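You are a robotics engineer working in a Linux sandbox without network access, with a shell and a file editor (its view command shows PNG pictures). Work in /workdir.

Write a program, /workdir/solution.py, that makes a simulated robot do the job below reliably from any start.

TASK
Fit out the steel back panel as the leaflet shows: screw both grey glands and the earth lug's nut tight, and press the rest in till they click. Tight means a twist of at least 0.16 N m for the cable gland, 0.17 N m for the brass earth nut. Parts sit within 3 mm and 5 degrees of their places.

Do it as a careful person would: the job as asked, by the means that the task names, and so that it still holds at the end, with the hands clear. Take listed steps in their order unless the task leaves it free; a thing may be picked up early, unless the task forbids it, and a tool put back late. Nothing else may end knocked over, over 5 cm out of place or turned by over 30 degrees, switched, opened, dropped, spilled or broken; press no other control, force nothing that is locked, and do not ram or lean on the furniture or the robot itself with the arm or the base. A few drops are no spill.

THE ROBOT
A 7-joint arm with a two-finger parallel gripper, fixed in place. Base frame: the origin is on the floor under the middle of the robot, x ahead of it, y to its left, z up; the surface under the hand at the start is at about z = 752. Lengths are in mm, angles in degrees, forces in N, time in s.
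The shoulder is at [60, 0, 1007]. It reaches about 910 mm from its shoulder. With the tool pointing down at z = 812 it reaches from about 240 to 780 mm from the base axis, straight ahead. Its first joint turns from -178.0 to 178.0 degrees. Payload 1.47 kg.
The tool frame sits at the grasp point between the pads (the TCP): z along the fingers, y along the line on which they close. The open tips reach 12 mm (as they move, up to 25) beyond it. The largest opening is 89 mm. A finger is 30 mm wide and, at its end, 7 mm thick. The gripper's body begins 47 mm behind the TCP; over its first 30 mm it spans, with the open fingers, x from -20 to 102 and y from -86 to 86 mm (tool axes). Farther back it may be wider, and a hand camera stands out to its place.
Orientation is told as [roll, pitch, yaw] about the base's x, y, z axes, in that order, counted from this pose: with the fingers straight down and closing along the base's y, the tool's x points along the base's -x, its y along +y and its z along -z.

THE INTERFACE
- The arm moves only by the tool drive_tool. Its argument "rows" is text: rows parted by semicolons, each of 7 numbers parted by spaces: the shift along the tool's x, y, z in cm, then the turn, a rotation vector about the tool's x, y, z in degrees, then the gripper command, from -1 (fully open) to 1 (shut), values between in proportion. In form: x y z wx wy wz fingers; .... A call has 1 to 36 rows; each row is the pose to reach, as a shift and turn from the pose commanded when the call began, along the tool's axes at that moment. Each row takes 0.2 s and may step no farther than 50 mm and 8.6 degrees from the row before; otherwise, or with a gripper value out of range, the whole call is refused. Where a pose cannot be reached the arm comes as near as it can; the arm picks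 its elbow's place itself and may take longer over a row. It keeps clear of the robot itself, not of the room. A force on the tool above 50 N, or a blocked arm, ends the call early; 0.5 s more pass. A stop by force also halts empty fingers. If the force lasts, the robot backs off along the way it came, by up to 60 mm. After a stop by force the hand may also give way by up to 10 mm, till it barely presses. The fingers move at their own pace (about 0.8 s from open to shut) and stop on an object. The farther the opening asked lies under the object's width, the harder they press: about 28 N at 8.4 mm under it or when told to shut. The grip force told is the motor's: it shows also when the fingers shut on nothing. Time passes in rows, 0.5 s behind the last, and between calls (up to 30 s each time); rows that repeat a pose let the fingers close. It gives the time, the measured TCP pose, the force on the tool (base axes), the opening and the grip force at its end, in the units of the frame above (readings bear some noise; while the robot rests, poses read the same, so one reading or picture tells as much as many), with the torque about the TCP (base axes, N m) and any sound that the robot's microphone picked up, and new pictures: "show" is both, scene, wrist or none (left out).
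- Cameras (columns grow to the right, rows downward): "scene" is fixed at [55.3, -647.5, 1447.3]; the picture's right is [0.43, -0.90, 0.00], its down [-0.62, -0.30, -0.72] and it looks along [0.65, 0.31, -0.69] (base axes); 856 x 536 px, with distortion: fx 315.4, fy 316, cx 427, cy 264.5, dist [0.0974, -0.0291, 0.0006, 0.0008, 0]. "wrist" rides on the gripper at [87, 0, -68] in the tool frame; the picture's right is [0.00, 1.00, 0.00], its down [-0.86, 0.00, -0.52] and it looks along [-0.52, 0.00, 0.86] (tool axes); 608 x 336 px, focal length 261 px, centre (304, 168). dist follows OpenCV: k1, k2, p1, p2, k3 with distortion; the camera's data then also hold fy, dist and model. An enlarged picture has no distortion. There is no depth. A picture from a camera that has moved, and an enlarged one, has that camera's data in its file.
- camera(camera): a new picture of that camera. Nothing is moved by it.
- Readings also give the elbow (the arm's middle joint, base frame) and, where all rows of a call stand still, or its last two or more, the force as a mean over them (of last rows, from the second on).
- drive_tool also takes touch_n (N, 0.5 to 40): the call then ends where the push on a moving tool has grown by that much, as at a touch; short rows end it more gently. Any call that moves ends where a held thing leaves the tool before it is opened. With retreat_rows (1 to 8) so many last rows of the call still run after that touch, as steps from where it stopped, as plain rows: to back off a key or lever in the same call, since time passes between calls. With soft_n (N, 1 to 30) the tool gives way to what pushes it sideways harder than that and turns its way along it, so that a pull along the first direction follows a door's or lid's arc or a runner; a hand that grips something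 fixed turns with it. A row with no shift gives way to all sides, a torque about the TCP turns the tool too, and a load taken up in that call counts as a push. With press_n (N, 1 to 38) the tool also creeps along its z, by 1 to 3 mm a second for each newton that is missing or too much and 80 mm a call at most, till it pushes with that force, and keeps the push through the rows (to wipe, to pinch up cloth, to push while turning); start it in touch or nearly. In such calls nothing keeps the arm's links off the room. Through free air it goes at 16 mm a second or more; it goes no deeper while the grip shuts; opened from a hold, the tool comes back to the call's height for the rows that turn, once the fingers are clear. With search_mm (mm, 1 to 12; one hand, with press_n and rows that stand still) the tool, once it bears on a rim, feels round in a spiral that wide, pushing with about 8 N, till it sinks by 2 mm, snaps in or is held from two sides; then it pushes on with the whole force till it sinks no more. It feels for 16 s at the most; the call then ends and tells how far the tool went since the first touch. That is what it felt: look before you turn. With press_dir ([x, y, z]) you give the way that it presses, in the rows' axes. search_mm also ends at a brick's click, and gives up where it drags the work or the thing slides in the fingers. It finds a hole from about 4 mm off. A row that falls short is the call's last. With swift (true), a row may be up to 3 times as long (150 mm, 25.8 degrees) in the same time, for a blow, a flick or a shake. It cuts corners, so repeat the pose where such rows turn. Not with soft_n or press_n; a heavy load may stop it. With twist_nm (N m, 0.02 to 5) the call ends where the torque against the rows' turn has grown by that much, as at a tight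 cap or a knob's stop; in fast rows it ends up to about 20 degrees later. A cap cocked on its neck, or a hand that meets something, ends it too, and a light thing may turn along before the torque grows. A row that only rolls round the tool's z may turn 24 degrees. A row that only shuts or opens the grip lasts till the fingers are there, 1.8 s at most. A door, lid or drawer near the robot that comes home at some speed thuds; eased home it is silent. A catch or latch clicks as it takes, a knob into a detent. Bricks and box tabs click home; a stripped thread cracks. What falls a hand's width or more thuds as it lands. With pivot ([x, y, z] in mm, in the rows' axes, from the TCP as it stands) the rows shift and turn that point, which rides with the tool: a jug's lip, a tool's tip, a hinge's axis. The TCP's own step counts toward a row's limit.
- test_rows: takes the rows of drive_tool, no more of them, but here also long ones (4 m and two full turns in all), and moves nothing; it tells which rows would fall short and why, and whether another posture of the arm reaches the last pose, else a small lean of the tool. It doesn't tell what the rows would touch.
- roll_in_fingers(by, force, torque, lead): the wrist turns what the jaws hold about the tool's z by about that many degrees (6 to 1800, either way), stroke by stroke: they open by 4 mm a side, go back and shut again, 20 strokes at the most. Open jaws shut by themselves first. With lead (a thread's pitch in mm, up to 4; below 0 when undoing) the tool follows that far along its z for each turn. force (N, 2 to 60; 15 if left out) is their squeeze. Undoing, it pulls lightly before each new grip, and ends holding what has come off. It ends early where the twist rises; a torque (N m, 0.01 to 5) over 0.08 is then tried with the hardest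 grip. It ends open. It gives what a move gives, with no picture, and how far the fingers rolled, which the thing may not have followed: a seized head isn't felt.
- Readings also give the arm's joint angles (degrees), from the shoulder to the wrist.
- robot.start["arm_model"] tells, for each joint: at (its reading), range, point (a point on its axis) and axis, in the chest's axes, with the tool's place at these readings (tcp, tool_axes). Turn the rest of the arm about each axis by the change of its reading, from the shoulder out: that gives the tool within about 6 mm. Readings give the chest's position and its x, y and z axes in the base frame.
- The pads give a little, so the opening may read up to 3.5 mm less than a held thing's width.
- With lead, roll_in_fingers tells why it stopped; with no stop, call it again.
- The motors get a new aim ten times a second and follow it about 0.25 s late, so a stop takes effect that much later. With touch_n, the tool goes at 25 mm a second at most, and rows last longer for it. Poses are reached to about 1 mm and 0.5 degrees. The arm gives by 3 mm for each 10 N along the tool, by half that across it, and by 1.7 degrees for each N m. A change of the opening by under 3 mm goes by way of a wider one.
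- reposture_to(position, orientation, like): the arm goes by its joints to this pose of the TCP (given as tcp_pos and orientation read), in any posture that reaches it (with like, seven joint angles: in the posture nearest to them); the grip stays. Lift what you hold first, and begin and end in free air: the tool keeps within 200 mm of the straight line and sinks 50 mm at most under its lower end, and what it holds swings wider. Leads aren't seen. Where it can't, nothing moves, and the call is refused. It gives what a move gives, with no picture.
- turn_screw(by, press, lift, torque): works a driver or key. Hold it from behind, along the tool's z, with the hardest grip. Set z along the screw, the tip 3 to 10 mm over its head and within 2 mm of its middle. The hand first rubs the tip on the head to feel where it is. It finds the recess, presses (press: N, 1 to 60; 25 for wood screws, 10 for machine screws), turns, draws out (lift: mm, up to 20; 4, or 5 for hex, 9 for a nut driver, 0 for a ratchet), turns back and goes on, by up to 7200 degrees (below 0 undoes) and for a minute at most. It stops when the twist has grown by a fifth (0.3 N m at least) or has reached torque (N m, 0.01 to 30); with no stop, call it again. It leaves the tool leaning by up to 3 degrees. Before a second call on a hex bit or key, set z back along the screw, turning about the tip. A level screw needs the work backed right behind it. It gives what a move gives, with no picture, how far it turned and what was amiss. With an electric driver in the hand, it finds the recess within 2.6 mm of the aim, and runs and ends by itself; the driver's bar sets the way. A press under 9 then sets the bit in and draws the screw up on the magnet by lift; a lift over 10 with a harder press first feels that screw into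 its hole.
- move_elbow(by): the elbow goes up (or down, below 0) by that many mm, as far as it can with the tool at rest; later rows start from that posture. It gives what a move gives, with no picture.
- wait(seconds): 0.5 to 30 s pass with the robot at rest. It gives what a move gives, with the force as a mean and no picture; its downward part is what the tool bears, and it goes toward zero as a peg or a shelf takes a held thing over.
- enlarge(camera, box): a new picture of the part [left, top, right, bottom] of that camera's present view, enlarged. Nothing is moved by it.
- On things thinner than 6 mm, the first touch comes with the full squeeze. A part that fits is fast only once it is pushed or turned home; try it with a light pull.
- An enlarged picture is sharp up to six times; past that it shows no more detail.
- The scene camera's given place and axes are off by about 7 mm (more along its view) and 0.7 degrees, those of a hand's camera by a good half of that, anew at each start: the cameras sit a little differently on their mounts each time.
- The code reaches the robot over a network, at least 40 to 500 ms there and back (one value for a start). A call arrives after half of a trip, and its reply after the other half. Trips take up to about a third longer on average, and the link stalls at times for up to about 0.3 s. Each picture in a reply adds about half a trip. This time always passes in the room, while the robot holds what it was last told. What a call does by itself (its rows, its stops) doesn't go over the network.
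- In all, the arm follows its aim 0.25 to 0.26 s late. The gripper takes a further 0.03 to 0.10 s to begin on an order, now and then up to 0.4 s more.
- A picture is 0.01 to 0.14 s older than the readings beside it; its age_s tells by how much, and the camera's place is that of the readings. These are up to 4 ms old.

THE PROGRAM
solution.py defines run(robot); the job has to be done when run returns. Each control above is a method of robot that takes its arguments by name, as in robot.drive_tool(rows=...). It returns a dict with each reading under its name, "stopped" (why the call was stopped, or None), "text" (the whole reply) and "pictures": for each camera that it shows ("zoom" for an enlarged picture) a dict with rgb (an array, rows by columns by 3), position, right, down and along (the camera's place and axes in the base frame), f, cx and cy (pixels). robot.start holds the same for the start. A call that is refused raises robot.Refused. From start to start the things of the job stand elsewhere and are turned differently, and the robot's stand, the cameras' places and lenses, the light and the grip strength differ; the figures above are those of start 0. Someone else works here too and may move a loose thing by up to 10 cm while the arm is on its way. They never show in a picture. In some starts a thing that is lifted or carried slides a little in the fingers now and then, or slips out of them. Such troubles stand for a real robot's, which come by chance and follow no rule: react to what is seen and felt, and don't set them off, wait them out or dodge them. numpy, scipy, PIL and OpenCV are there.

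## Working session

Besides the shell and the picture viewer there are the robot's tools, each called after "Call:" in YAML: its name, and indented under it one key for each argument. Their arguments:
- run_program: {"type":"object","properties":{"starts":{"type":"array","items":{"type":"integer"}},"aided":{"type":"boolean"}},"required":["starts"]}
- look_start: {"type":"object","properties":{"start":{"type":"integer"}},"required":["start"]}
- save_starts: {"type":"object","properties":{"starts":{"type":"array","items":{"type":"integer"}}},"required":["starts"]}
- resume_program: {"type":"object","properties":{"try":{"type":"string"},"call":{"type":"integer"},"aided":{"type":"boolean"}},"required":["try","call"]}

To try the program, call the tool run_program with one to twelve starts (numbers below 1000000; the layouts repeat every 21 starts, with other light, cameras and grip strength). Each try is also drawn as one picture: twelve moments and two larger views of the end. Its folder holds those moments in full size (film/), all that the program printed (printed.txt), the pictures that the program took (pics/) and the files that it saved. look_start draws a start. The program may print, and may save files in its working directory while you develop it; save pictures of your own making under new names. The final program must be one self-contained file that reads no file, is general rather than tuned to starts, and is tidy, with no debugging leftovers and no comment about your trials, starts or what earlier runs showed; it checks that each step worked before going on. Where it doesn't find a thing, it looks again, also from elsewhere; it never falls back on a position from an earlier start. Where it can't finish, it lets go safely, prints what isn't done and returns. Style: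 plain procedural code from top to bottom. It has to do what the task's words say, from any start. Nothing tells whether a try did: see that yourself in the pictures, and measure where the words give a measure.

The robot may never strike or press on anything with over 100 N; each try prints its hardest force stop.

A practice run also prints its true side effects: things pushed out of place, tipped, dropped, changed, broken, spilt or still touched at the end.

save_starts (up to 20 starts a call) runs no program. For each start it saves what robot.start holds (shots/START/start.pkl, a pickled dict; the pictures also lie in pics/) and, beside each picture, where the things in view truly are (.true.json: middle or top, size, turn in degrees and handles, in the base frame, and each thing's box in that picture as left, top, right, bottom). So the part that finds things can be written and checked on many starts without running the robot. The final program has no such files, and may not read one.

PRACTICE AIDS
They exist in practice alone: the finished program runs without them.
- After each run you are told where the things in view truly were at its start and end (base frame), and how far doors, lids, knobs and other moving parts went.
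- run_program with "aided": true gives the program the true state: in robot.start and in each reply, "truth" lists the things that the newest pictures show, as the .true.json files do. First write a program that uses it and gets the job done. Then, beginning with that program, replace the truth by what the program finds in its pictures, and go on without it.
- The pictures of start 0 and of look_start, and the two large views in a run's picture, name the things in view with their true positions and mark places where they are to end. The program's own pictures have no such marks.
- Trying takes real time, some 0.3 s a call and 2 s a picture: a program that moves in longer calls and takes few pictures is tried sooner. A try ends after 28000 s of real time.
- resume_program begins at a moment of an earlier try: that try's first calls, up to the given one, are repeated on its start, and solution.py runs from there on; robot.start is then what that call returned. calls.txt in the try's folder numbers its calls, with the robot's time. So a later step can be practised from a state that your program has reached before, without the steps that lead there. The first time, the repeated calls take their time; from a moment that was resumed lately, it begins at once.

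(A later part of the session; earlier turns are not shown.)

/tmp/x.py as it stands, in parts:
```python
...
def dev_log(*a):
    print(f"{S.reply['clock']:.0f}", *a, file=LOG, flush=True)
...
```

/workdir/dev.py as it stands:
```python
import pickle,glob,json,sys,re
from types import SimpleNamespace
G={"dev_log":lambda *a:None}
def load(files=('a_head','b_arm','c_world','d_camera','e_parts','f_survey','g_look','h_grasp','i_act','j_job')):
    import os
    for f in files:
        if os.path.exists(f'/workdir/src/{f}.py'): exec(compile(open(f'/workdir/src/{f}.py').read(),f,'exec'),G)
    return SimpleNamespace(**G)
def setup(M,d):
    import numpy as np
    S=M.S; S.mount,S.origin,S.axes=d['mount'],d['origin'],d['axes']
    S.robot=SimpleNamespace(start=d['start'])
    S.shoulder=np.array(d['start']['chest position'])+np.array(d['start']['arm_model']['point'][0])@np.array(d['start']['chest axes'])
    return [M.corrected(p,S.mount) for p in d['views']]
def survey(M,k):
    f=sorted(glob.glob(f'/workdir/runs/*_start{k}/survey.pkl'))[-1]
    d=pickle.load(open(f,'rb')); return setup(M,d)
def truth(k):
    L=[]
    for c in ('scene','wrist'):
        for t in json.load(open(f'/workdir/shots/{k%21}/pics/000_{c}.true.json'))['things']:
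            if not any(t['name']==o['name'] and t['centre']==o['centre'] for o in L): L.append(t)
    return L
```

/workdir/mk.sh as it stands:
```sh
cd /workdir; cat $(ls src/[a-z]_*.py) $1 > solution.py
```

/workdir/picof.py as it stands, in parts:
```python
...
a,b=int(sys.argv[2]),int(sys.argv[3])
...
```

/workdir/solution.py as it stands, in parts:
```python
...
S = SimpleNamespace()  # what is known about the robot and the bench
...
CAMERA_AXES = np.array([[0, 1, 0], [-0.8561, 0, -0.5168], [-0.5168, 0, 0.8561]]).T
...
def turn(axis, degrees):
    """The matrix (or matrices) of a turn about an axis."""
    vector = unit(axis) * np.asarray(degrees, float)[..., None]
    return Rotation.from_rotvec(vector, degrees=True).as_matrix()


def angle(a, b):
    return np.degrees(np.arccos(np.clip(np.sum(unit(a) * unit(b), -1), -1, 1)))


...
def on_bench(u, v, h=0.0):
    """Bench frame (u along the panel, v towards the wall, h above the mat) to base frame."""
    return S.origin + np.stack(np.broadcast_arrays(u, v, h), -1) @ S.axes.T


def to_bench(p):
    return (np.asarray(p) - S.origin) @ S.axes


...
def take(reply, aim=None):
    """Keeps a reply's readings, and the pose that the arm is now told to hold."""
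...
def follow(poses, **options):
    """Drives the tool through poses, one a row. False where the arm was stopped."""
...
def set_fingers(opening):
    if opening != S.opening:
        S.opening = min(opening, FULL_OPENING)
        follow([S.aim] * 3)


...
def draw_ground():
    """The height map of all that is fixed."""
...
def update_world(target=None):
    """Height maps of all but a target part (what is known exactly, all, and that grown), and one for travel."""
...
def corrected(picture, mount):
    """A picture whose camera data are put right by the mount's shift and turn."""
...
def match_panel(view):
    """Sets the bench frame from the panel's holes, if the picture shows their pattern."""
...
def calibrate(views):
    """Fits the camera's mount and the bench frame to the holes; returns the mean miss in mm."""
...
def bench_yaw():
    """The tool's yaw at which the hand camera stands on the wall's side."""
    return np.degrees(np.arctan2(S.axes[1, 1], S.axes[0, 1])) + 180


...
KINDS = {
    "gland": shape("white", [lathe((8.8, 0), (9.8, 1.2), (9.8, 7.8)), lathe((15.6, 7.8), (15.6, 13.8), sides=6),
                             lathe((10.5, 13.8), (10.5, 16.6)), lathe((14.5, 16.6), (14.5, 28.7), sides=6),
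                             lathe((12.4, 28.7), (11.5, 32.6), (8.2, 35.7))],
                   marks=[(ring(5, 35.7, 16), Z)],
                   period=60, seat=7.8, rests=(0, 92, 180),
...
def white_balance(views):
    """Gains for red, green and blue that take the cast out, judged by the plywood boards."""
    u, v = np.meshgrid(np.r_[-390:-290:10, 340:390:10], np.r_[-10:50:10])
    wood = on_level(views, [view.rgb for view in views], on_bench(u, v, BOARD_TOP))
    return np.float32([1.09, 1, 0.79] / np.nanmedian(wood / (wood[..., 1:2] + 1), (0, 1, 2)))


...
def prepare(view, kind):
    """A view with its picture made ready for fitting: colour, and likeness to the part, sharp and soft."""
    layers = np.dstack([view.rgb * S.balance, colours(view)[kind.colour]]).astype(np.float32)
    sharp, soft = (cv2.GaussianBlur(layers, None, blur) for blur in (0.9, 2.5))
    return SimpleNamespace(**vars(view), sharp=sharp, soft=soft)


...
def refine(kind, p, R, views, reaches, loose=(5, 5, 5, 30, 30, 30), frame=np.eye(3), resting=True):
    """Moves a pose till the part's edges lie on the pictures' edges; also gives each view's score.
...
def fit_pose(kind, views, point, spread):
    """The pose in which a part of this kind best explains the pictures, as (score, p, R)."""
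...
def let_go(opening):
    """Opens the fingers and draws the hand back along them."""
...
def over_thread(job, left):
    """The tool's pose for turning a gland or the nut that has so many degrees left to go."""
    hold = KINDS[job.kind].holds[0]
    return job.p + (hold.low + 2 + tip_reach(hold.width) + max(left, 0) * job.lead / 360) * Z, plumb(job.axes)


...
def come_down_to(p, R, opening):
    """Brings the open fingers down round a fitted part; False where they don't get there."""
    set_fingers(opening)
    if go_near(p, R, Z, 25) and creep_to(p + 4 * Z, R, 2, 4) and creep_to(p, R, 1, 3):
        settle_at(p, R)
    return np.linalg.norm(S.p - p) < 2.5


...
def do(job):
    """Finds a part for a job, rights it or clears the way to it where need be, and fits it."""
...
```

View /workdir/runs/035_start64/film.png

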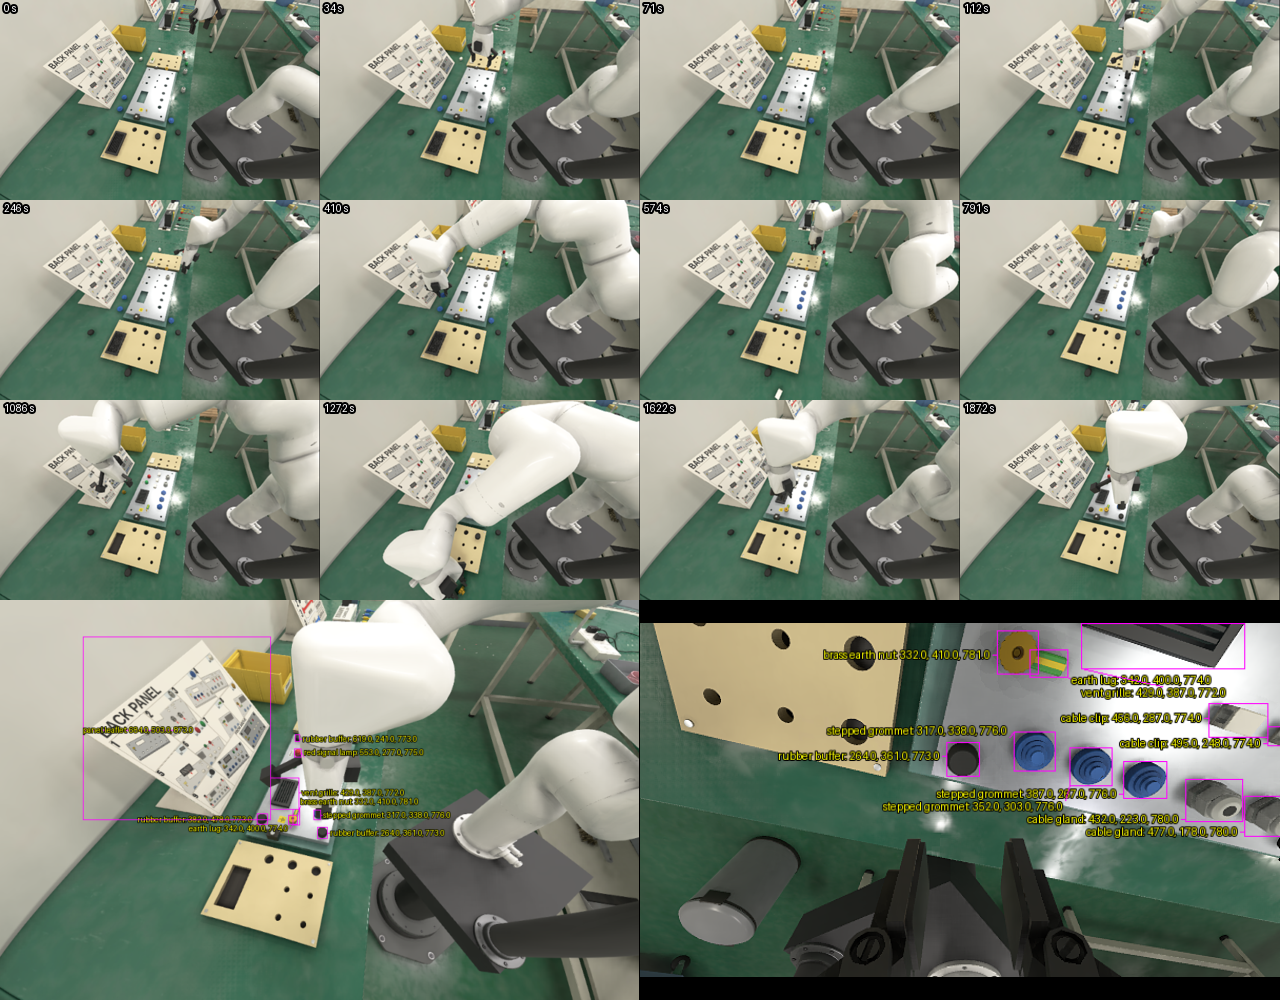

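View /workdir/runs/035_start66/film.png

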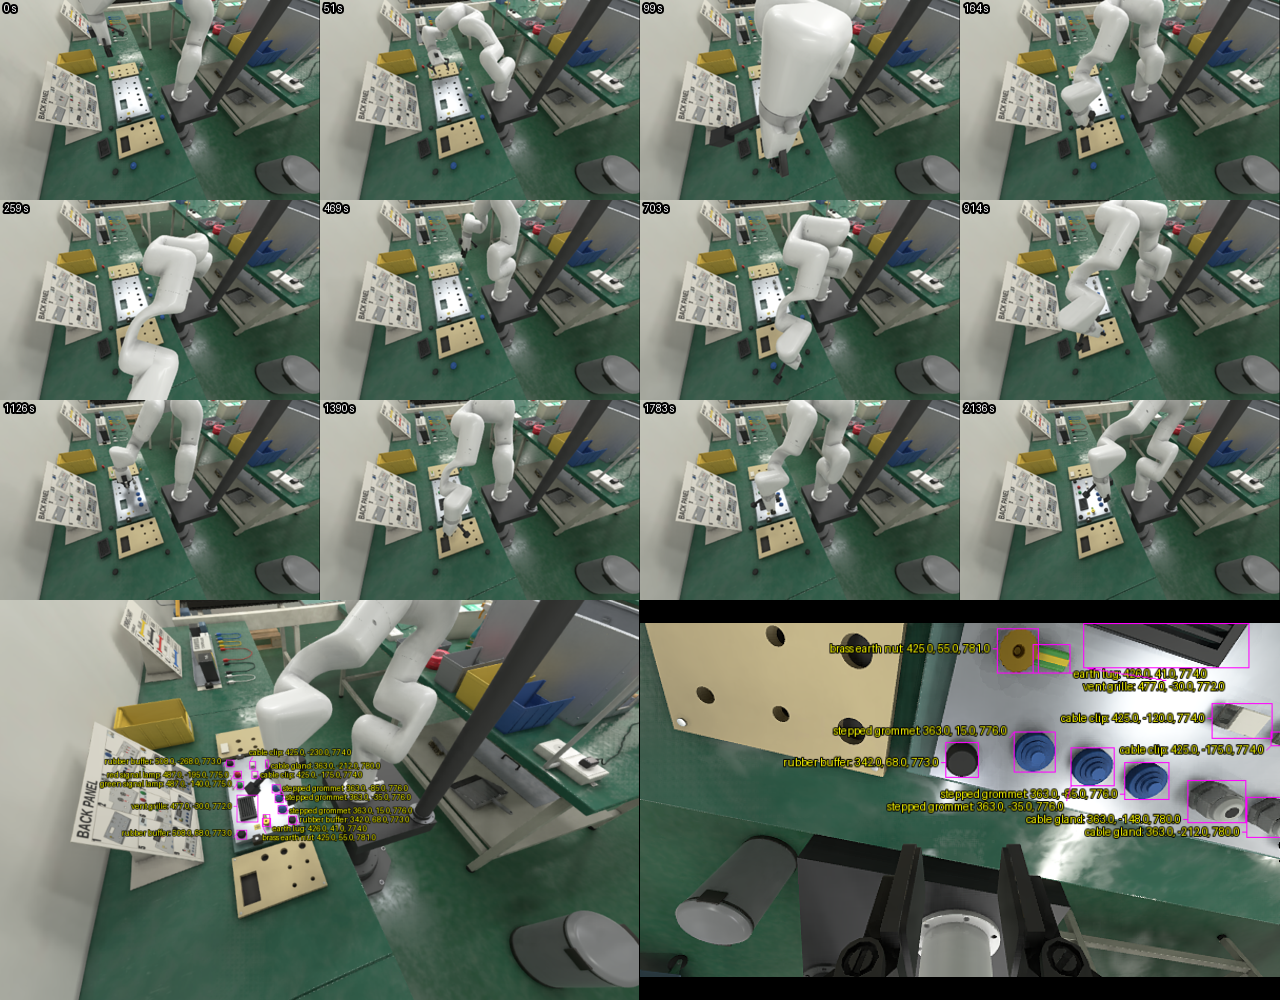

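```bash
cd /workdir; cat > nsurv.py <<'EOF'
import sys,glob
for run in sys.argv[1:]:
  for d in sorted(glob.glob(f'runs/{run}_*')):
    L=[l.split() for l in open(d+'/calls.txt')]
    pairs=[i for i in range(len(L)-1) if L[i][3]=='enlarge' and L[i+1][3]=='enlarge']
    groups=[]
    for i in pairs:
        if groups and i-groups[-1][-1]<12: groups[-1].append(i)
        else: groups.append([i])
    print(d[5:],[(L[g[0]][0],''.join(l[3][0] for l in L[g[0]-30:g[0]])) for g in groups[1:] if len(g)>5])
EOF
python3 nsurv.py 030 031 034 035; for r in runs/030_* runs/031_*; do echo -n "$(basename $r):$(grep -c LOST $r/log.txt)/$(($(grep -c SURVEY $r/log.txt)-1)) "; done; cat tile.py
python3 - <<'EOF'
import glob,cv2,numpy as np
ims=[]
for d in sorted(glob.glob('runs/03[45]_*')):
    L=[l.split() for l in open(d+'/calls.txt')]
    last=max(i for i,l in enumerate(L) if l[3]=='roll_in_fingers')
    n=[l[0] for l in L[last:] if l[3]=='enlarge'][1]
    im=cv2.imread(glob.glob(f'{d}/pics/{int(n):03d}_zoom.png')[0])[:,104:504]
    im=cv2.resize(im,(320,269)); cv2.putText(im,d[9:],(4,16),0,.55,(0,0,255),2); ims.append(im)
cv2.imwrite('viz/a.png',np.vstack([np.hstack(ims[i:i+4]) for i in range(0,16,4)]))
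EOF
```

```text
030_start20 [('119', 'rrrdddddrrrderderderderrdedrrd')]
030_start30 [('173', 'rderdedrderderderderrderdedrrd'), ('359', 'deddddrderderdedrdedddddddrdrd'), ('1178', 'eddddrderderdedrdedddddddddrrd'), ('1364', 'erderderderderderderrderrderrd'), ('1534', 'erderderderderderderrderrderrd'), ('1732', 'erderderderderderderderderderd'), ('1808', 'derderderderrderderderderderrd'), ('2038', 'rrderderderderderderderderderd')]
030_start32 [('724', 'eddddrderderdedrdeddddddddddrd')]
030_start42 [('121', 'rdeddddddrderrderderderdedrrrd')]
030_start45 []
030_start46 [('458', 'dddddddddrderderderrderrdedrrd')]
030_start54 [('309', 'edddddddddrderderderrderdedrrd')]
030_start57 []
031_start43 []
031_start44 []
031_start47 [('242', 'rdedddddddddrderderderderdedrd')]
031_start48 [('189', 'erderdedrderderderderderdedrrd'), ('312', 'drrrdderderderdedrdeddddddddrd')]
031_start49 []
031_start50 [('490', 'dddrderderdedrdedddddddddddrrd')]
031_start51 []
031_start53 []
034_start52 [('261', 'derderdedrderderderderderdedrd')]
034_start55 [('185', 'drdedddddddrderderderderdedrrd')]
034_start56 []
034_start58 []
034_start59 [('141', 'rderderderdedrdedddddddddddrrd'), ('595', 'drrderderdedrdeddddddddddddrrd')]
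034_start60 []
034_start61 [('444', 'dddrrderderdedrdeddddddddddrrd'), ('789', 'ddrderderdedrdedddddddddddddrd')]
034_start62 [('119', 'rrdddddrrrderderderderrdedrrrd'), ('301', 'erderdedrrrdeddddddddedddddrrd')]
035_start63 [('757', 'eddddrderderdedrdedddddddddrrd')]
035_start64 [('601', 'derdedrderderdedrdedddddddddrd'), ('729', 'ddddrrrderderdedrdedddddddddrd')]
035_start65 [('385', 'dddddddddrderderderrderrdedrrd')]
035_start66 [('326', 'dddedrderderdedrdeddddddddddrd')]
035_start67 [('180', 'rderdedrderderderderrderdedrrd')]
035_start68 [('598', 'ddddddddddddddddddddddddddddrd'), ('931', 'derderderdedrdedddddddddddddrd')]
035_start69 []
035_start70 [('552', 'ddddddddddrderderderrderdedrrd')]
030_start20:0/1 030_start30:2/8 030_start32:1/1 030_start42:0/1 030_start45:0/0 030_start46:0/1 030_start54:0/1 030_start57:0/0 031_start43:0/0 031_start44:0/0 031_start47:0/1 031_start48:1/2 031_start49:0/0 031_start50:1/1 031_start51:0/0 031_start53:0/0 import cv2,numpy as np,glob,sys
# usage: tile.py out nx scale rot files...
out,nx,sc,rot=sys.argv[1],int(sys.argv[2]),float(sys.argv[3]),int(sys.argv[4])
f=sys.argv[5:]
im=[cv2.imread(x) for x in f]
h,w=im[0].shape[:2]
im=[cv2.resize(i,(int(w*sc),int(h*sc)),interpolation=cv2.INTER_AREA if sc<1 else cv2.INTER_CUBIC) for i in im]
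if not rot:
    for i,n in zip(im,f): cv2.putText(i,n.split('/')[-1][:-4],(3,12),0,0.4,(0,255,255),1)
while len(im)%nx: im.append(np.zeros_like(im[0]))
o=np.vstack([np.hstack(im[k:k+nx]) for k in range(0,len(im),nx)])
if rot: o=o[::-1,::-1]
cv2.imwrite(out,o)Traceback (most recent call last):
  File "<stdin>", line 7, in <module>
IndexError: list index out of range
```

View /workdir/viz/a.png

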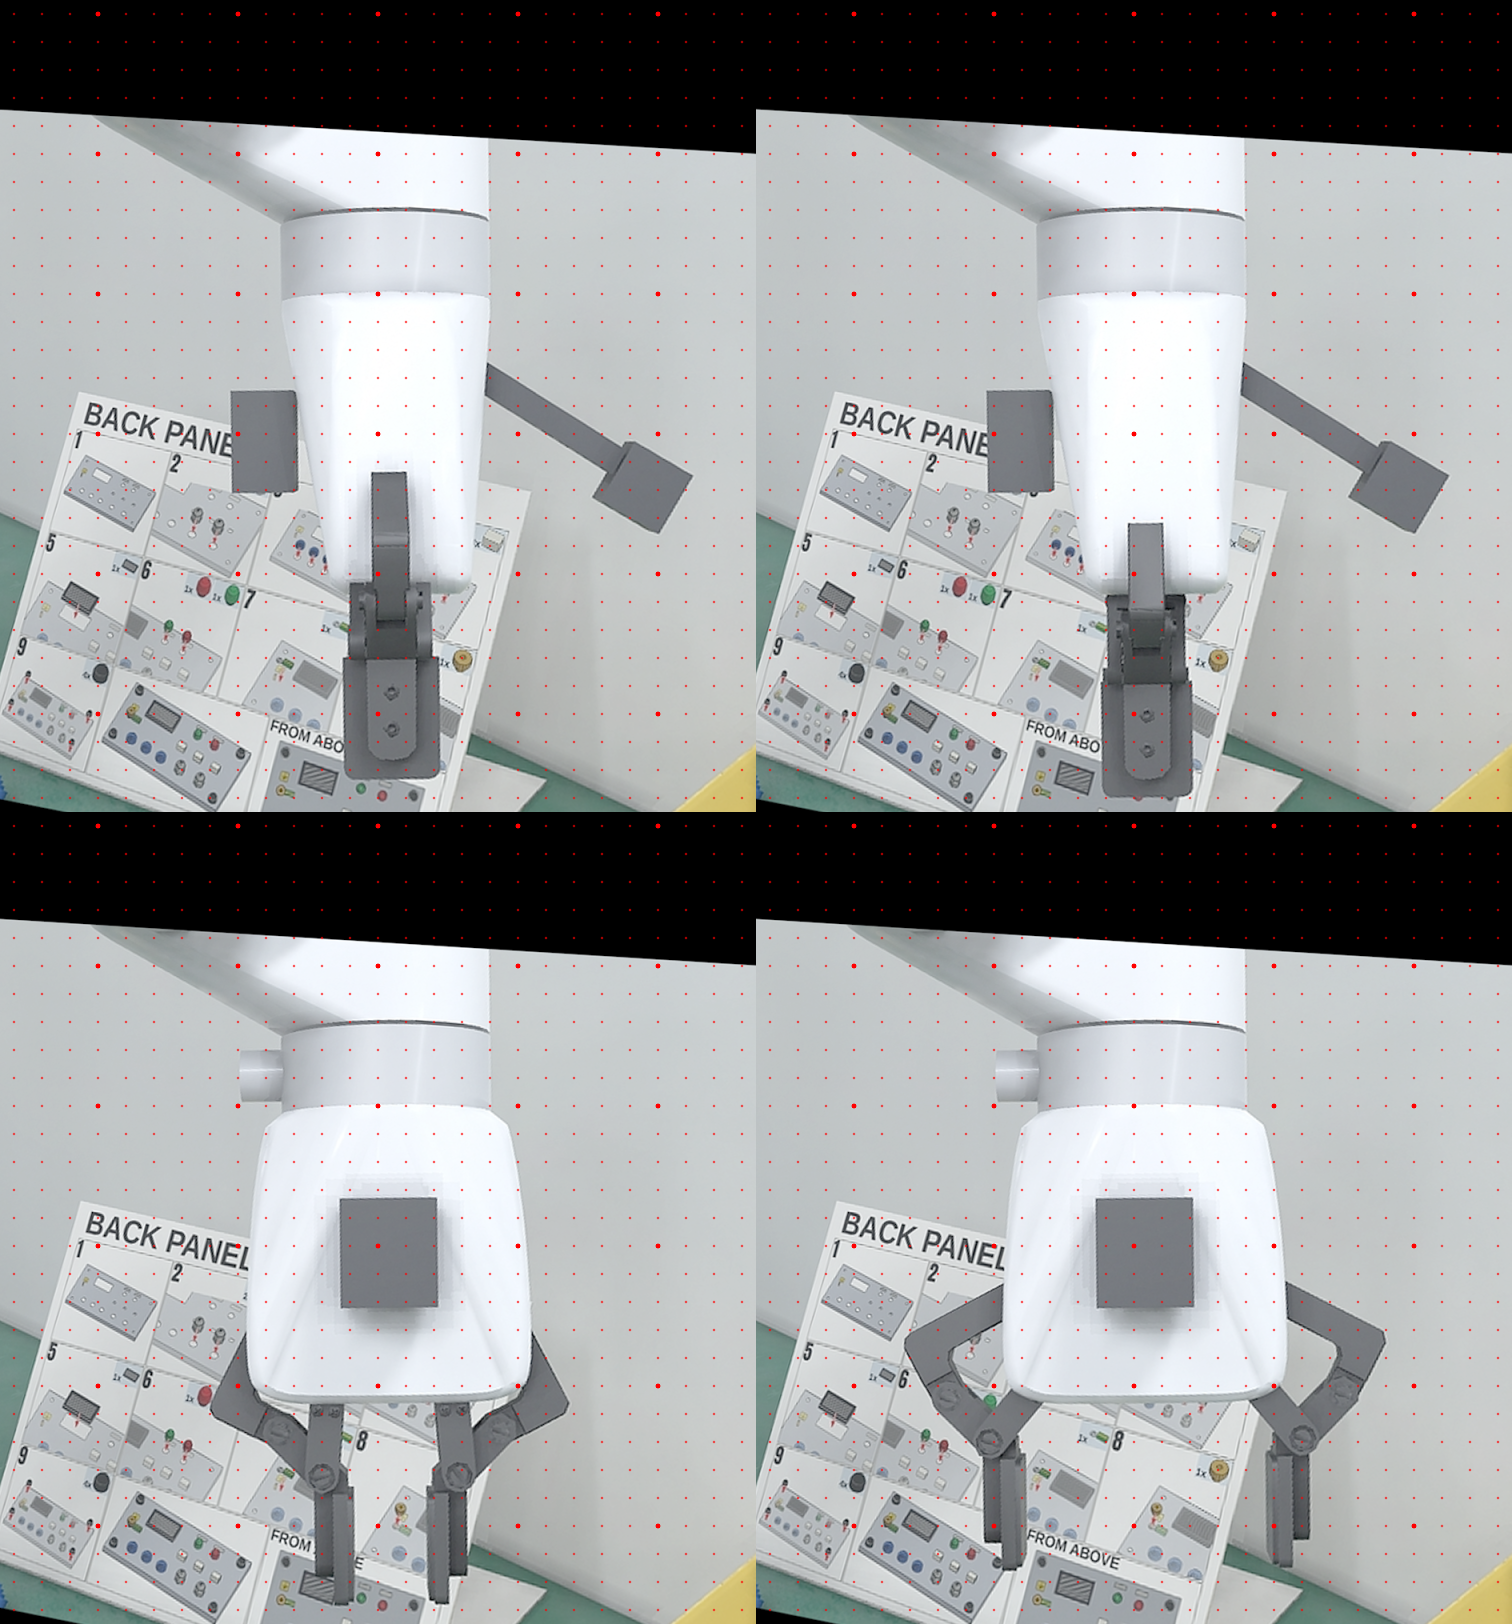

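```bash
cd /workdir; cat picof.py; cat > pc.py <<'EOF'
import glob,cv2,numpy as np
def pics(d):
    L=[l.split() for l in open(d+'/calls.txt')]
    files=sorted(glob.glob(d+'/pics/*_zoom.png'),key=lambda f:int(f.split('/')[-1].split('_')[0]))
    idx=[i for i,l in enumerate(L) if l[3]=='enlarge']
    assert len(idx)==len(files),(d,len(idx),len(files))
    return L,dict(zip(idx,files))
def sheet(items,nx,out='viz/a.png',size=(400,221)):
    ims=[]
    for f,t in items:
        im=cv2.resize(cv2.imread(f),size,interpolation=cv2.INTER_AREA); cv2.putText(im,t,(4,16),0,.55,(0,0,255),2); ims.append(im)
    while len(ims)%nx: ims.append(0*ims[0])
    cv2.imwrite(out,np.vstack([np.hstack(ims[i:i+nx]) for i in range(0,len(ims),nx)]))
def nuts(pattern):
    items=[]
    for d in sorted(glob.glob(pattern)):
        L,P=pics(d); last=max(i for i,l in enumerate(L) if l[3]=='roll_in_fingers')
        items.append((P[[i for i in P if i>last][1]],d[9:]))
    return items
EOF
python3 - <<'EOF'
from pc import *
sheet(nuts('runs/03[45]_*'),4)
EOF
```

```text
import sys,glob,os
run=sys.argv[1]; calls=[l.split() for l in open(f'runs/{run}/calls.txt') if 'enlarge' in l]
pics=sorted(glob.glob(f'runs/{run}/pics/*_zoom.png'),key=lambda f:int(os.path.basename(f).split('_')[0]))
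assert len(calls)==len(pics),(len(calls),len(pics))
a,b=int(sys.argv[2]),int(sys.argv[3])
print(' '.join(p for c,p in zip(calls,pics) if a<=int(c[0])<=b))
```

View /workdir/viz/a.png

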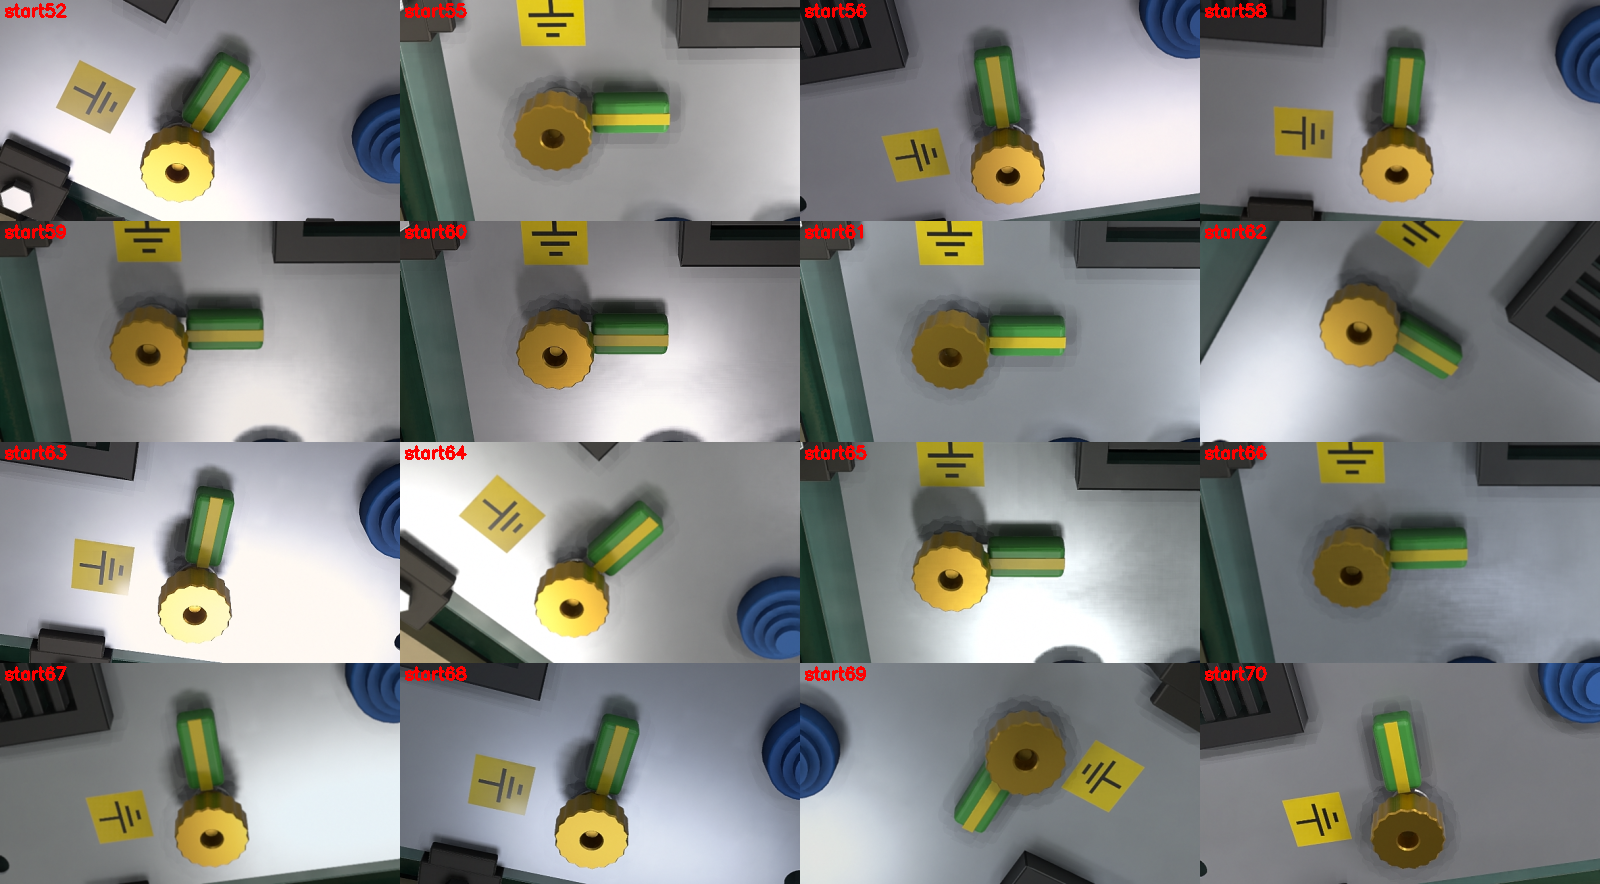

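```bash
cd /workdir; python3 - <<'EOF'
from pc import *
import json
def aimed(d,point):
    L,P=pics(d); best=None
    for i,f in P.items():
        j=json.load(open(f[:-3]+'json')); A=np.array([j[k] for k in('right','down','along')]); l=A@(np.array(point)-j['position'])
        px=j['f']*l[:2]/l[2]+[j['cx'],j['cy']]
        if l[2]>0 and l[2]<260 and 120<px[0]<490 and 70<px[1]<270: best=(f,f'{d[9:]} call {i+1}')
    return best
items=[aimed('runs/035_start64',p) for p in ([514,316,780],[534,209,778],[502,123,778])]+[aimed('runs/035_start66',[342,-268,778])]
L,P=pics('runs/035_start68'); ks=[i for i in P if i<597][-4:]+[i for i in P if i>=597][22:30]
items+=[(P[i],f'68 call {i+1}') for i in ks]
print(''.join(l[3][0] for l in L[480:720]))
L,P=pics('runs/034_start62'); ks=[i for i in P if i<300][-2:]+[i for i in P if i>=300][22:24]
items+=[(P[i],f'62 call {i+1}') for i in ks]
sheet(items,4)
EOF
grep roll runs/035_start64/calls.txt; sed -n 810,835p runs/035_start64/calls.txt | tr '\n' ';'
```

```text
ddddddddeddddddddddddddddddddddddddddddddddddddddddddddddddddddddddddddddddddddddddddddddddddddddddddddddddddddddddrdeerdeerdeerdeerdeerdeerdeerdeerdeerdeerdeerrderderdedrdeddddddddddedddddrrrderderdedrrdedddddddddedddddrrrderrderdedrdedddd
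102 182.6 s roll_in_fingers
103 194.1 s roll_in_fingers
156 345.2 s roll_in_fingers
157 365.1 s roll_in_fingers
158 376.6 s roll_in_fingers
826 1399.1 s roll_in_fingers
827 1459.6 s roll_in_fingers
830 1541.1 s roll_in_fingers
831 1608.6 s roll_in_fingers
832 1617.0 s roll_in_fingers
810 1310.8 s drive_tool;811 1312.3 s reposture_to;812 1313.0 s drive_tool;813 1313.1 s enlarge;814 1315.1 s drive_tool;815 1318.1 s drive_tool;816 1319.7 s drive_tool;817 1320.6 s drive_tool;818 1322.0 s drive_tool;819 1323.6 s drive_tool;820 1328.5 s drive_tool;821 1328.5 s enlarge;822 1330.0 s drive_tool;823 1330.9 s drive_tool;824 1331.9 s drive_tool;825 1336.1 s drive_tool;826 1399.1 s roll_in_fingers;827 1459.6 s roll_in_fingers;828 1460.6 s drive_tool;829 1461.6 s drive_tool;830 1541.1 s roll_in_fingers;831 1608.6 s roll_in_fingers;832 1617.0 s roll_in_fingers;833 1618.4 s drive_tool;834 1620.5 s drive_tool;835 1620.6 s enlarge;
```

View /workdir/viz/a.png

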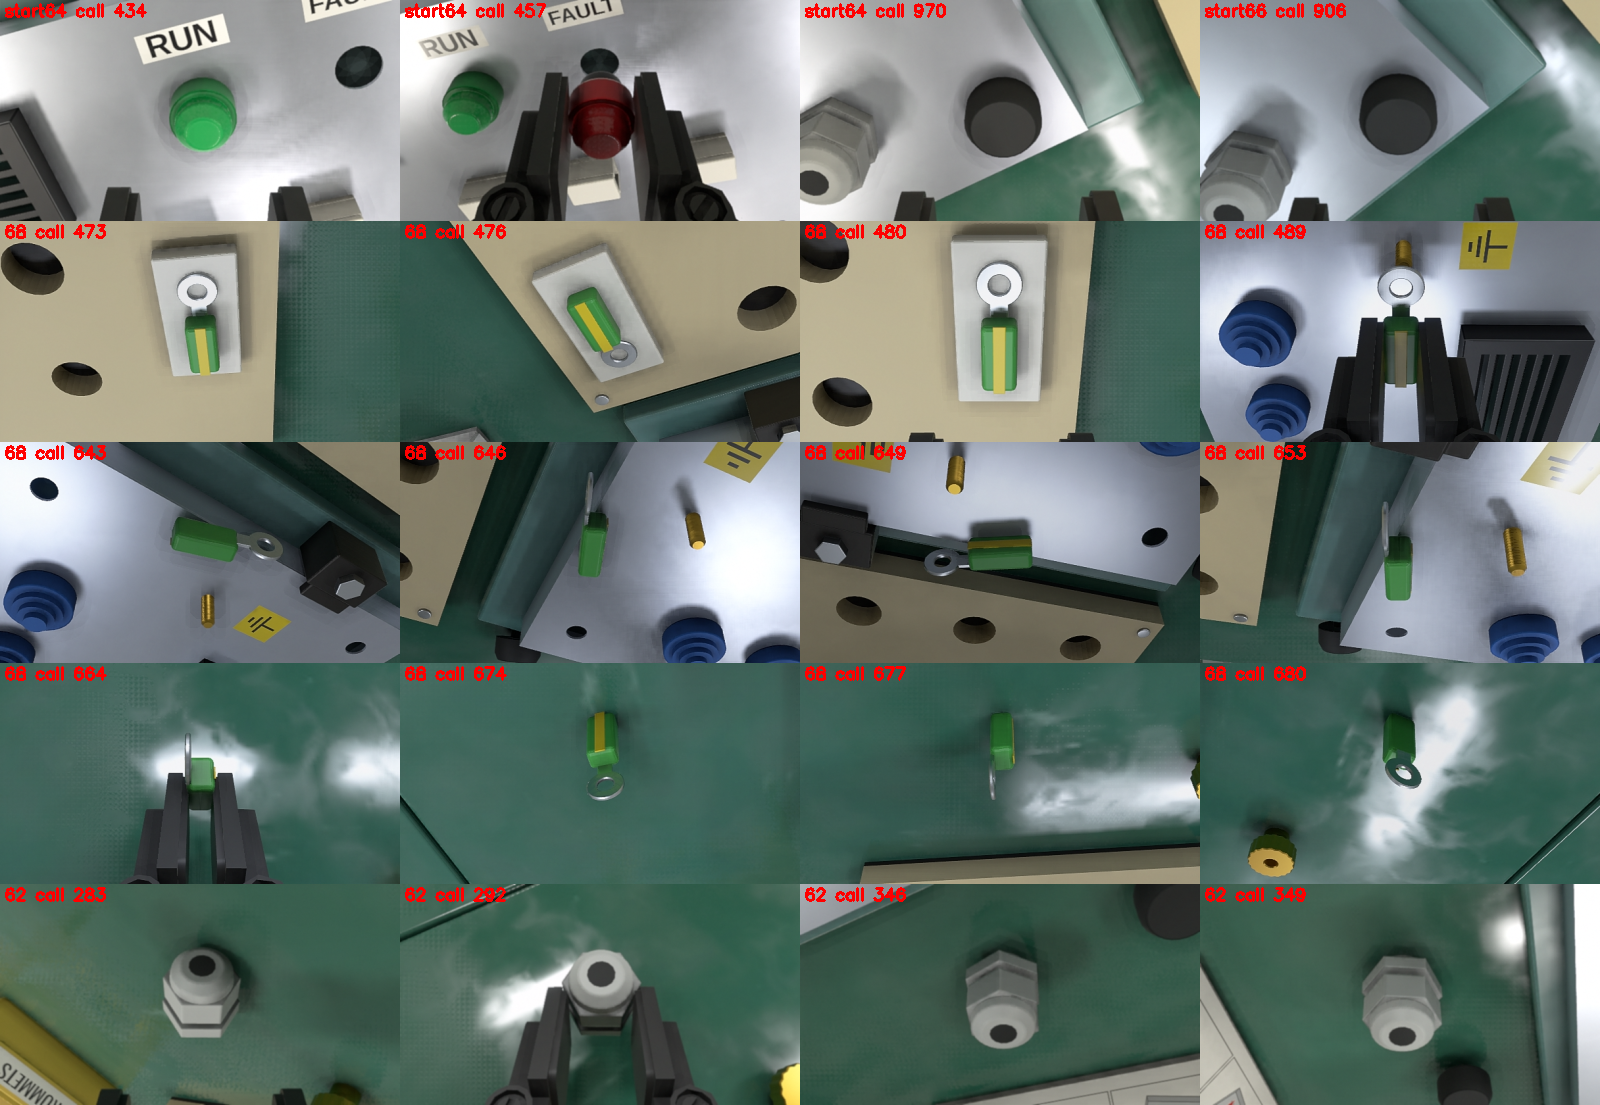

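```bash
cd /workdir; cat > x_nut.py <<'EOF'

def dev_jobs(jobs):
    return [jobs[11], jobs[12]]
_roll = roll
def roll(job, by, torque):
    out = _roll(job, by, torque)
    dev_log("   text", by, round(torque, 3), [l for l in S.reply["text"].splitlines() if l.split(":")[0] not in ("clock", "tcp_pos", "orientation", "joint angles", "elbow", "chest position", "chest axes")])
    return out
def do_all(jobs):
    lug, nut = jobs
    for job in jobs:
        job.done = do(job)
    if come_down_to(*over_thread(nut, 0), nut.opening):
        for t in (0.15, 0.17, 0.18, 0.19, 0.2, 0.21, 0.22):
            roll(nut, 60, t)
        for sign in (1, -1):
            set_fingers(0)
            take(S.robot.wait(seconds=4), S.aim)
            dev_log("zero", S.reply["moment"], S.reply["grip_force"], S.reply["opening"])
            out = []
            for k in range(16):
                follow([(S.aim[0], S.aim[1] @ turn(Z, 1.5 * sign))] * 2)
                m = []
                for _ in range(6):
                    take(S.robot.wait(seconds=0.5), S.aim)
                    m.append(S.reply["moment"][2])
                out.append(round(float(np.mean(m)), 3))
            dev_log("twist", sign, out)
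            set_fingers(nut.opening)
    let_go(nut.opening)
EOF
cat devlog.py x_nut.py > /tmp/x.py; sh mk.sh /tmp/x.py
cat > t_replay.py <<'EOF'
import dev,json,pickle,sys,numpy as np,cv2
from pc import pics
M=dev.load(); S=M.S
def pic(f):
    j=json.load(open(f[:-3]+'json')); j['rgb']=cv2.imread(f)[...,::-1].copy(); j['position']=np.array(j['position']); return j
def setup(d):
    L,P=pics(d); F=list(P.values()); S.mount=np.zeros(6)
    assert M.match_panel(M.corrected(pic(F[0]),S.mount))
    print('cal',M.calibrate([M.corrected(pic(f),S.mount) for f in F[1:10]]),S.mount.round(2),S.origin.round(2),M.bench_yaw())
    S.balance=M.white_balance([M.corrected(pic(f),S.mount) for f in F[10:32]])
    S.ground=M.draw_ground(); S.furniture=0*S.ground; S.parts=[]; M.update_world()
    return L,P
if __name__=='__main__':
    L,P=setup('runs/035_start68'); K=M.KINDS['lug']
    V=[M.corrected(pic(P[i]),S.mount) for i in [k for k in P if k<477][-3:]]
    sc,p,R=M.fit_pose(K,V,M.on_bench(285,95,27),(15,15)); print(sc,M.to_bench(p).round(2),M.angle(R[:,2],M.Z))
    j=pic(P[488]); A=np.array([j[k] for k in('right','down','along')]).T; Rt=A@M.CAMERA_AXES.T; pt=j['position']-Rt@M.CAMERA_AT
    print('tool',M.to_bench(pt).round(2),M.angle(Rt[:,2],-M.Z))
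    view=M.prepare(M.corrected(j,S.mount),K)
    for h in (58.5,59.5,60.5):
      p0=M.on_bench(-131,0,h)
      for along,down,pitch in M.SLIDES:
        T=M.turn(Rt[:,1],pitch)@S.axes; st=p0+(S.axes-T)@K.middle+Rt@[along,0,down]
        p,R,(s,)=M.refine(K,st,T,[view],(2.5,2,1.5,1,0.7,0.7),(1.5,0.3,1.5,1,4,1),frame=Rt,resting=False)
        print(h,(along,down,pitch),round(s,3),'ring',M.to_bench(p+R@M.LUG_EYE).round(1),'slid',(Rt.T@(p-p0+(R-S.axes)@K.middle)).round(1),'tilt',M.angle(R[:,2],M.Z).round(1))
EOF
python3 t_replay.py
```

```text
cal 0.1426932615711606 [-0.86  0.31  2.19  0.18 -0.24 -0.02] [ 477.06 -195.39  739.76] 134.956617507808
0.6838759458861697 [292.29  95.3   23.39] 0.593680258243536
tool [-130.15   -0.84   85.4 ] 0.22406300079738709
58.5 (0, 0, 0) 0.564 ring [-154.7   -0.5   57.4] slid [-0.3 -0.6  1.2] tilt 0.5
58.5 (4, 0, 0) 0.307 ring [-158.5   -0.2   58.4] slid [ 3.9 -0.4 -1.1] tilt 4.8
58.5 (-4, 0, 0) 0.228 ring [-150.7   -0.    58.6] slid [-4.3 -0.2 -0.3] tilt 0.5
58.5 (0, 4, 0) 0.571 ring [-153.7   -0.4   55.4] slid [-1.2 -0.6  2.6] tilt 1.8
58.5 (0, -4, 0) 0.24 ring [-154.6   -0.2   63.1] slid [-0.4 -0.3 -4.8] tilt 0.8
58.5 (3, 7, 0) 0.224 ring [-157.    -0.2   51.1] slid [ 2.2 -0.4  6.8] tilt 2.6
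58.5 (-3, 7, 0) 0.527 ring [-151.7   -0.3   52.7] slid [-3.  -0.5  4.9] tilt 4.0
58.5 (0, 0, 12) 0.529 ring [-155.9   -0.6   59.6] slid [ 0.3 -0.7  1.1] tilt 8.8
58.5 (0, 0, -12) 0.418 ring [-153.9   -0.4   56. ] slid [-0.7 -0.5  1.3] tilt 4.9
59.5 (0, 0, 0) 0.527 ring [-155.2   -0.5   58.2] slid [ 0.1 -0.6  1.6] tilt 1.1
59.5 (4, 0, 0) 0.304 ring [-158.4   -0.2   59.5] slid [ 3.6 -0.4 -0.6] tilt 2.2
59.5 (-4, 0, 0) 0.236 ring [-1.512e+02 -1.000e-01  5.940e+01] slid [-3.8 -0.3  0. ] tilt 0.3
59.5 (0, 4, 0) 0.58 ring [-153.8   -0.4   55.9] slid [-1.1 -0.6  3.4] tilt 1.0
59.5 (0, -4, 0) 0.243 ring [-154.9   -0.3   64.1] slid [-0.2 -0.3 -4.3] tilt 0.9
59.5 (3, 7, 0) 0.33 ring [-157.6   -0.3   53.3] slid [ 2.6 -0.5  6.2] tilt 0.4
59.5 (-3, 7, 0) 0.562 ring [-152.2   -0.4   53.7] slid [-2.6 -0.6  5.2] tilt 2.7
59.5 (0, 0, 12) 0.51 ring [-156.4   -0.6   60.7] slid [ 0.9 -0.7  1.3] tilt 9.6
59.5 (0, 0, -12) 0.388 ring [-153.5   -0.4   55.9] slid [-0.2 -0.5  0.7] tilt 12.2
60.5 (0, 0, 0) 0.5 ring [-155.7   -0.5   59. ] slid [ 0.5 -0.6  1.9] tilt 1.8
60.5 (4, 0, 0) 0.448 ring [-158.    -0.4   61. ] slid [ 2.9 -0.5 -0.1] tilt 1.4
60.5 (-4, 0, 0) 0.241 ring [-1.516e+02 -1.000e-01  6.010e+01] slid [-3.4 -0.3  0.5] tilt 0.3
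60.5 (0, 4, 0) 0.576 ring [-154.1   -0.4   56.4] slid [-0.9 -0.6  4. ] tilt 0.6
60.5 (0, -4, 0) 0.233 ring [-155.3   -0.3   64.6] slid [ 0.2 -0.3 -3.9] tilt 0.8
60.5 (3, 7, 0) 0.341 ring [-157.9   -0.3   54. ] slid [ 2.9 -0.5  6.6] tilt 0.5
60.5 (-3, 7, 0) 0.571 ring [-152.5   -0.4   54.1] slid [-2.4 -0.6  5.8] tilt 2.4
60.5 (0, 0, 12) 0.273 ring [-155.1   -0.2   63.4] slid [-0.4 -0.5 -0.2] tilt 10.5
60.5 (0, 0, -12) 0.376 ring [-153.7   -0.4   56.4] slid [ 0.2 -0.4  0.8] tilt 13.9
```

Call:
run_program:
  starts: [64,49,68]
  aided: true

```text
start 64: the program ran to its end; ended at 781 s after 461 calls; force stops 0; side effects: none; picture: runs/036_start64/film.png
truly, at the start (base frame, mm): earth lug middle [709.0, 168.0, 767.0], turned -45.0 degrees; rubber buffer middle [157.0, 329.0, 750.0], turned 75.0 degrees; rubber buffer middle [136.0, 594.0, 750.0], turned 133.0 degrees; rubber buffer middle [377.0, 686.0, 750.0], turned -172.0 degrees; rubber buffer middle [190.0, 425.0, 758.0], turned 16.0 degrees; stepped grommet middle [494.0, 479.0, 752.0], turned 108.0 degrees; stepped grommet middle [431.0, 528.0, 752.0], turned 25.0 degrees; stepped grommet middle [225.0, 322.0, 752.0], turned 71.0 degrees; cable clip middle [818.0, 35.0, 751.0], turned 169.0 degrees; cable clip middle [782.0, 229.0, 751.0], turned 120.0 degrees; cable clip middle [605.0, -84.0, 751.0], turned 173.0 degrees; vent grille middle [265.0, 598.0, 757.0], turned -45.0 degrees; green signal lamp middle [545.0, -42.0, 754.0], turned -144.0 degrees; red signal lamp middle [677.0, -120.0, 754.0], turned -177.0 degrees; cable gland middle [481.0, 23.0, 758.0], turned 21.0 degrees; cable gland middle [354.0, 141.0, 758.0], turned -135.0 degrees
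truly, at the end (base frame, mm): earth lug middle [342.0, 401.0, 774.0], turned -45.0 degrees; rubber buffer middle [157.0, 329.0, 750.0], turned 75.0 degrees; rubber buffer middle [136.0, 594.0, 750.0], turned 133.0 degrees; rubber buffer middle [377.0, 686.0, 750.0], turned -172.0 degrees; rubber buffer middle [190.0, 425.0, 758.0], turned 16.0 degrees; stepped grommet middle [494.0, 479.0, 752.0], turned 108.0 degrees; stepped grommet middle [431.0, 528.0, 752.0], turned 25.0 degrees; stepped grommet middle [225.0, 322.0, 752.0], turned 71.0 degrees; cable clip middle [605.0, -84.0, 751.0], turned 173.0 degrees; vent grille middle [265.0, 598.0, 757.0], turned -45.0 degrees; green signal lamp middle [545.0, -42.0, 754.0], turned -144.0 degrees; red signal lamp middle [677.0, -120.0, 754.0], turned -177.0 degrees; cable gland middle [481.0, 23.0, 758.0], turned 21.0 degrees; cable gland middle [354.0, 141.0, 758.0], turned -135.0 degrees; brass earth nut middle [332.0, 410.0, 781.0], turned 41.0 degrees; panel leaflet middle [684.0, 503.0, 873.0], turned -43.0 degrees
The panel is fitted out.

start 49: the program ran to its end; ended at 1026 s after 490 calls; force stops 0; side effects: none; picture: runs/036_start49/film.png
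truly, at the start (base frame, mm): earth lug middle [571.0, -136.0, 767.0], turned -98.0 degrees; rubber buffer middle [296.0, 562.0, 750.0], turned -169.0 degrees; rubber buffer middle [661.0, 416.0, 750.0], turned 94.0 degrees; rubber buffer middle [383.0, 407.0, 758.0], turned 52.0 degrees; rubber buffer middle [379.0, 599.0, 750.0], turned -49.0 degrees; stepped grommet middle [298.0, 199.0, 752.0], turned -72.0 degrees; stepped grommet middle [309.0, 261.0, 752.0], turned 70.0 degrees; stepped grommet middle [574.0, 615.0, 752.0], turned -29.0 degrees; cable clip middle [626.0, 131.0, 751.0], turned 76.0 degrees; cable clip middle [444.0, -164.0, 760.0], turned 1.0 degrees; cable clip middle [297.0, -44.0, 751.0], turned 15.0 degrees; vent grille middle [301.0, 481.0, 748.0], turned -3.0 degrees; green signal lamp middle [521.0, -335.0, 754.0], turned 134.0 degrees; red signal lamp middle [332.0, 151.0, 754.0], turned 91.0 degrees; cable gland middle [310.0, -92.0, 758.0], turned 20.0 degrees; cable gland middle [327.0, 40.0, 758.0], turned -123.0 degrees
truly, at the end (base frame, mm): earth lug middle [476.0, 290.0, 774.0], turned -90.0 degrees; rubber buffer middle [296.0, 562.0, 750.0], turned -169.0 degrees; rubber buffer middle [661.0, 416.0, 750.0], turned 94.0 degrees; rubber buffer middle [383.0, 407.0, 758.0], turned 52.0 degrees; rubber buffer middle [379.0, 599.0, 750.0], turned -49.0 degrees; stepped grommet middle [298.0, 199.0, 752.0], turned -72.0 degrees; stepped grommet middle [309.0, 261.0, 752.0], turned 70.0 degrees; stepped grommet middle [574.0, 615.0, 752.0], turned -29.0 degrees; cable clip middle [626.0, 131.0, 751.0], turned 76.0 degrees; cable clip middle [444.0, -164.0, 760.0], turned 1.0 degrees; cable clip middle [297.0, -44.0,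 751.0], turned 15.0 degrees; vent grille middle [301.0, 481.0, 748.0], turned -3.0 degrees; green signal lamp middle [521.0, -335.0, 754.0], turned 134.0 degrees; red signal lamp middle [332.0, 151.0, 754.0], turned 91.0 degrees; cable gland middle [310.0, -92.0, 758.0], turned 20.0 degrees; cable gland middle [327.0, 40.0, 758.0], turned -123.0 degrees
The panel is fitted out.

start 68: the program ran to its end; ended at 753 s after 404 calls; force stops 0; side effects: none; picture: runs/036_start68/film.png
truly, at the start (base frame, mm): earth lug middle [344.0, -462.0, 767.0], turned -135.0 degrees; rubber buffer middle [518.0, 27.0, 750.0], turned 136.0 degrees; rubber buffer middle [748.0, 218.0, 750.0], turned -63.0 degrees; rubber buffer middle [388.0, -59.0, 750.0], turned 26.0 degrees; rubber buffer middle [804.0, 63.0, 750.0], turned 58.0 degrees; stepped grommet middle [543.0, 129.0, 752.0], turned 52.0 degrees; stepped grommet middle [597.0, 172.0, 752.0], turned -112.0 degrees; stepped grommet middle [697.0, 196.0, 752.0], turned 158.0 degrees; cable clip middle [205.0, -231.0, 751.0], turned -3.0 degrees; cable clip middle [187.0, -522.0, 751.0], turned -98.0 degrees; cable clip middle [391.0, -522.0, 751.0], turned -124.0 degrees; vent grille middle [774.0, -18.0, 757.0], turned -135.0 degrees; green signal lamp middle [209.0, -600.0, 754.0], turned 35.0 degrees; red signal lamp middle [359.0, -566.0, 754.0], turned -54.0 degrees; cable gland middle [576.0, -316.0, 758.0], turned -134.0 degrees; cable gland middle [33.0, -389.0, 758.0], turned 26.0 degrees
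truly, at the end (base frame, mm): earth lug middle [577.0, -94.0, 774.0], turned -136.0 degrees; rubber buffer middle [518.0, 27.0, 750.0], turned 136.0 degrees; rubber buffer middle [388.0, -59.0, 750.0], turned 26.0 degrees; rubber buffer middle [804.0, 63.0, 750.0], turned 58.0 degrees; stepped grommet middle [543.0, 129.0, 752.0], turned 52.0 degrees; stepped grommet middle [597.0, 172.0, 752.0], turned -112.0 degrees; stepped grommet middle [697.0, 196.0, 752.0], turned 158.0 degrees; cable clip middle [205.0, -231.0, 751.0], turned -3.0 degrees; cable clip middle [187.0, -522.0, 751.0], turned -98.0 degrees; cable clip middle [391.0, -522.0, 751.0], turned -124.0 degrees; vent grille middle [774.0, -18.0, 757.0], turned -135.0 degrees; green signal lamp middle [209.0, -600.0, 754.0], turned 35.0 degrees; red signal lamp middle [359.0, -566.0, 754.0], turned -54.0 degrees; cable gland middle [576.0, -316.0, 758.0], turned -134.0 degrees; cable gland middle [33.0, -389.0, 758.0], turned 26.0 degrees; brass earth nut middle [587.0, -85.0, 781.0], turned -118.0 degrees
The panel is fitted out.
```

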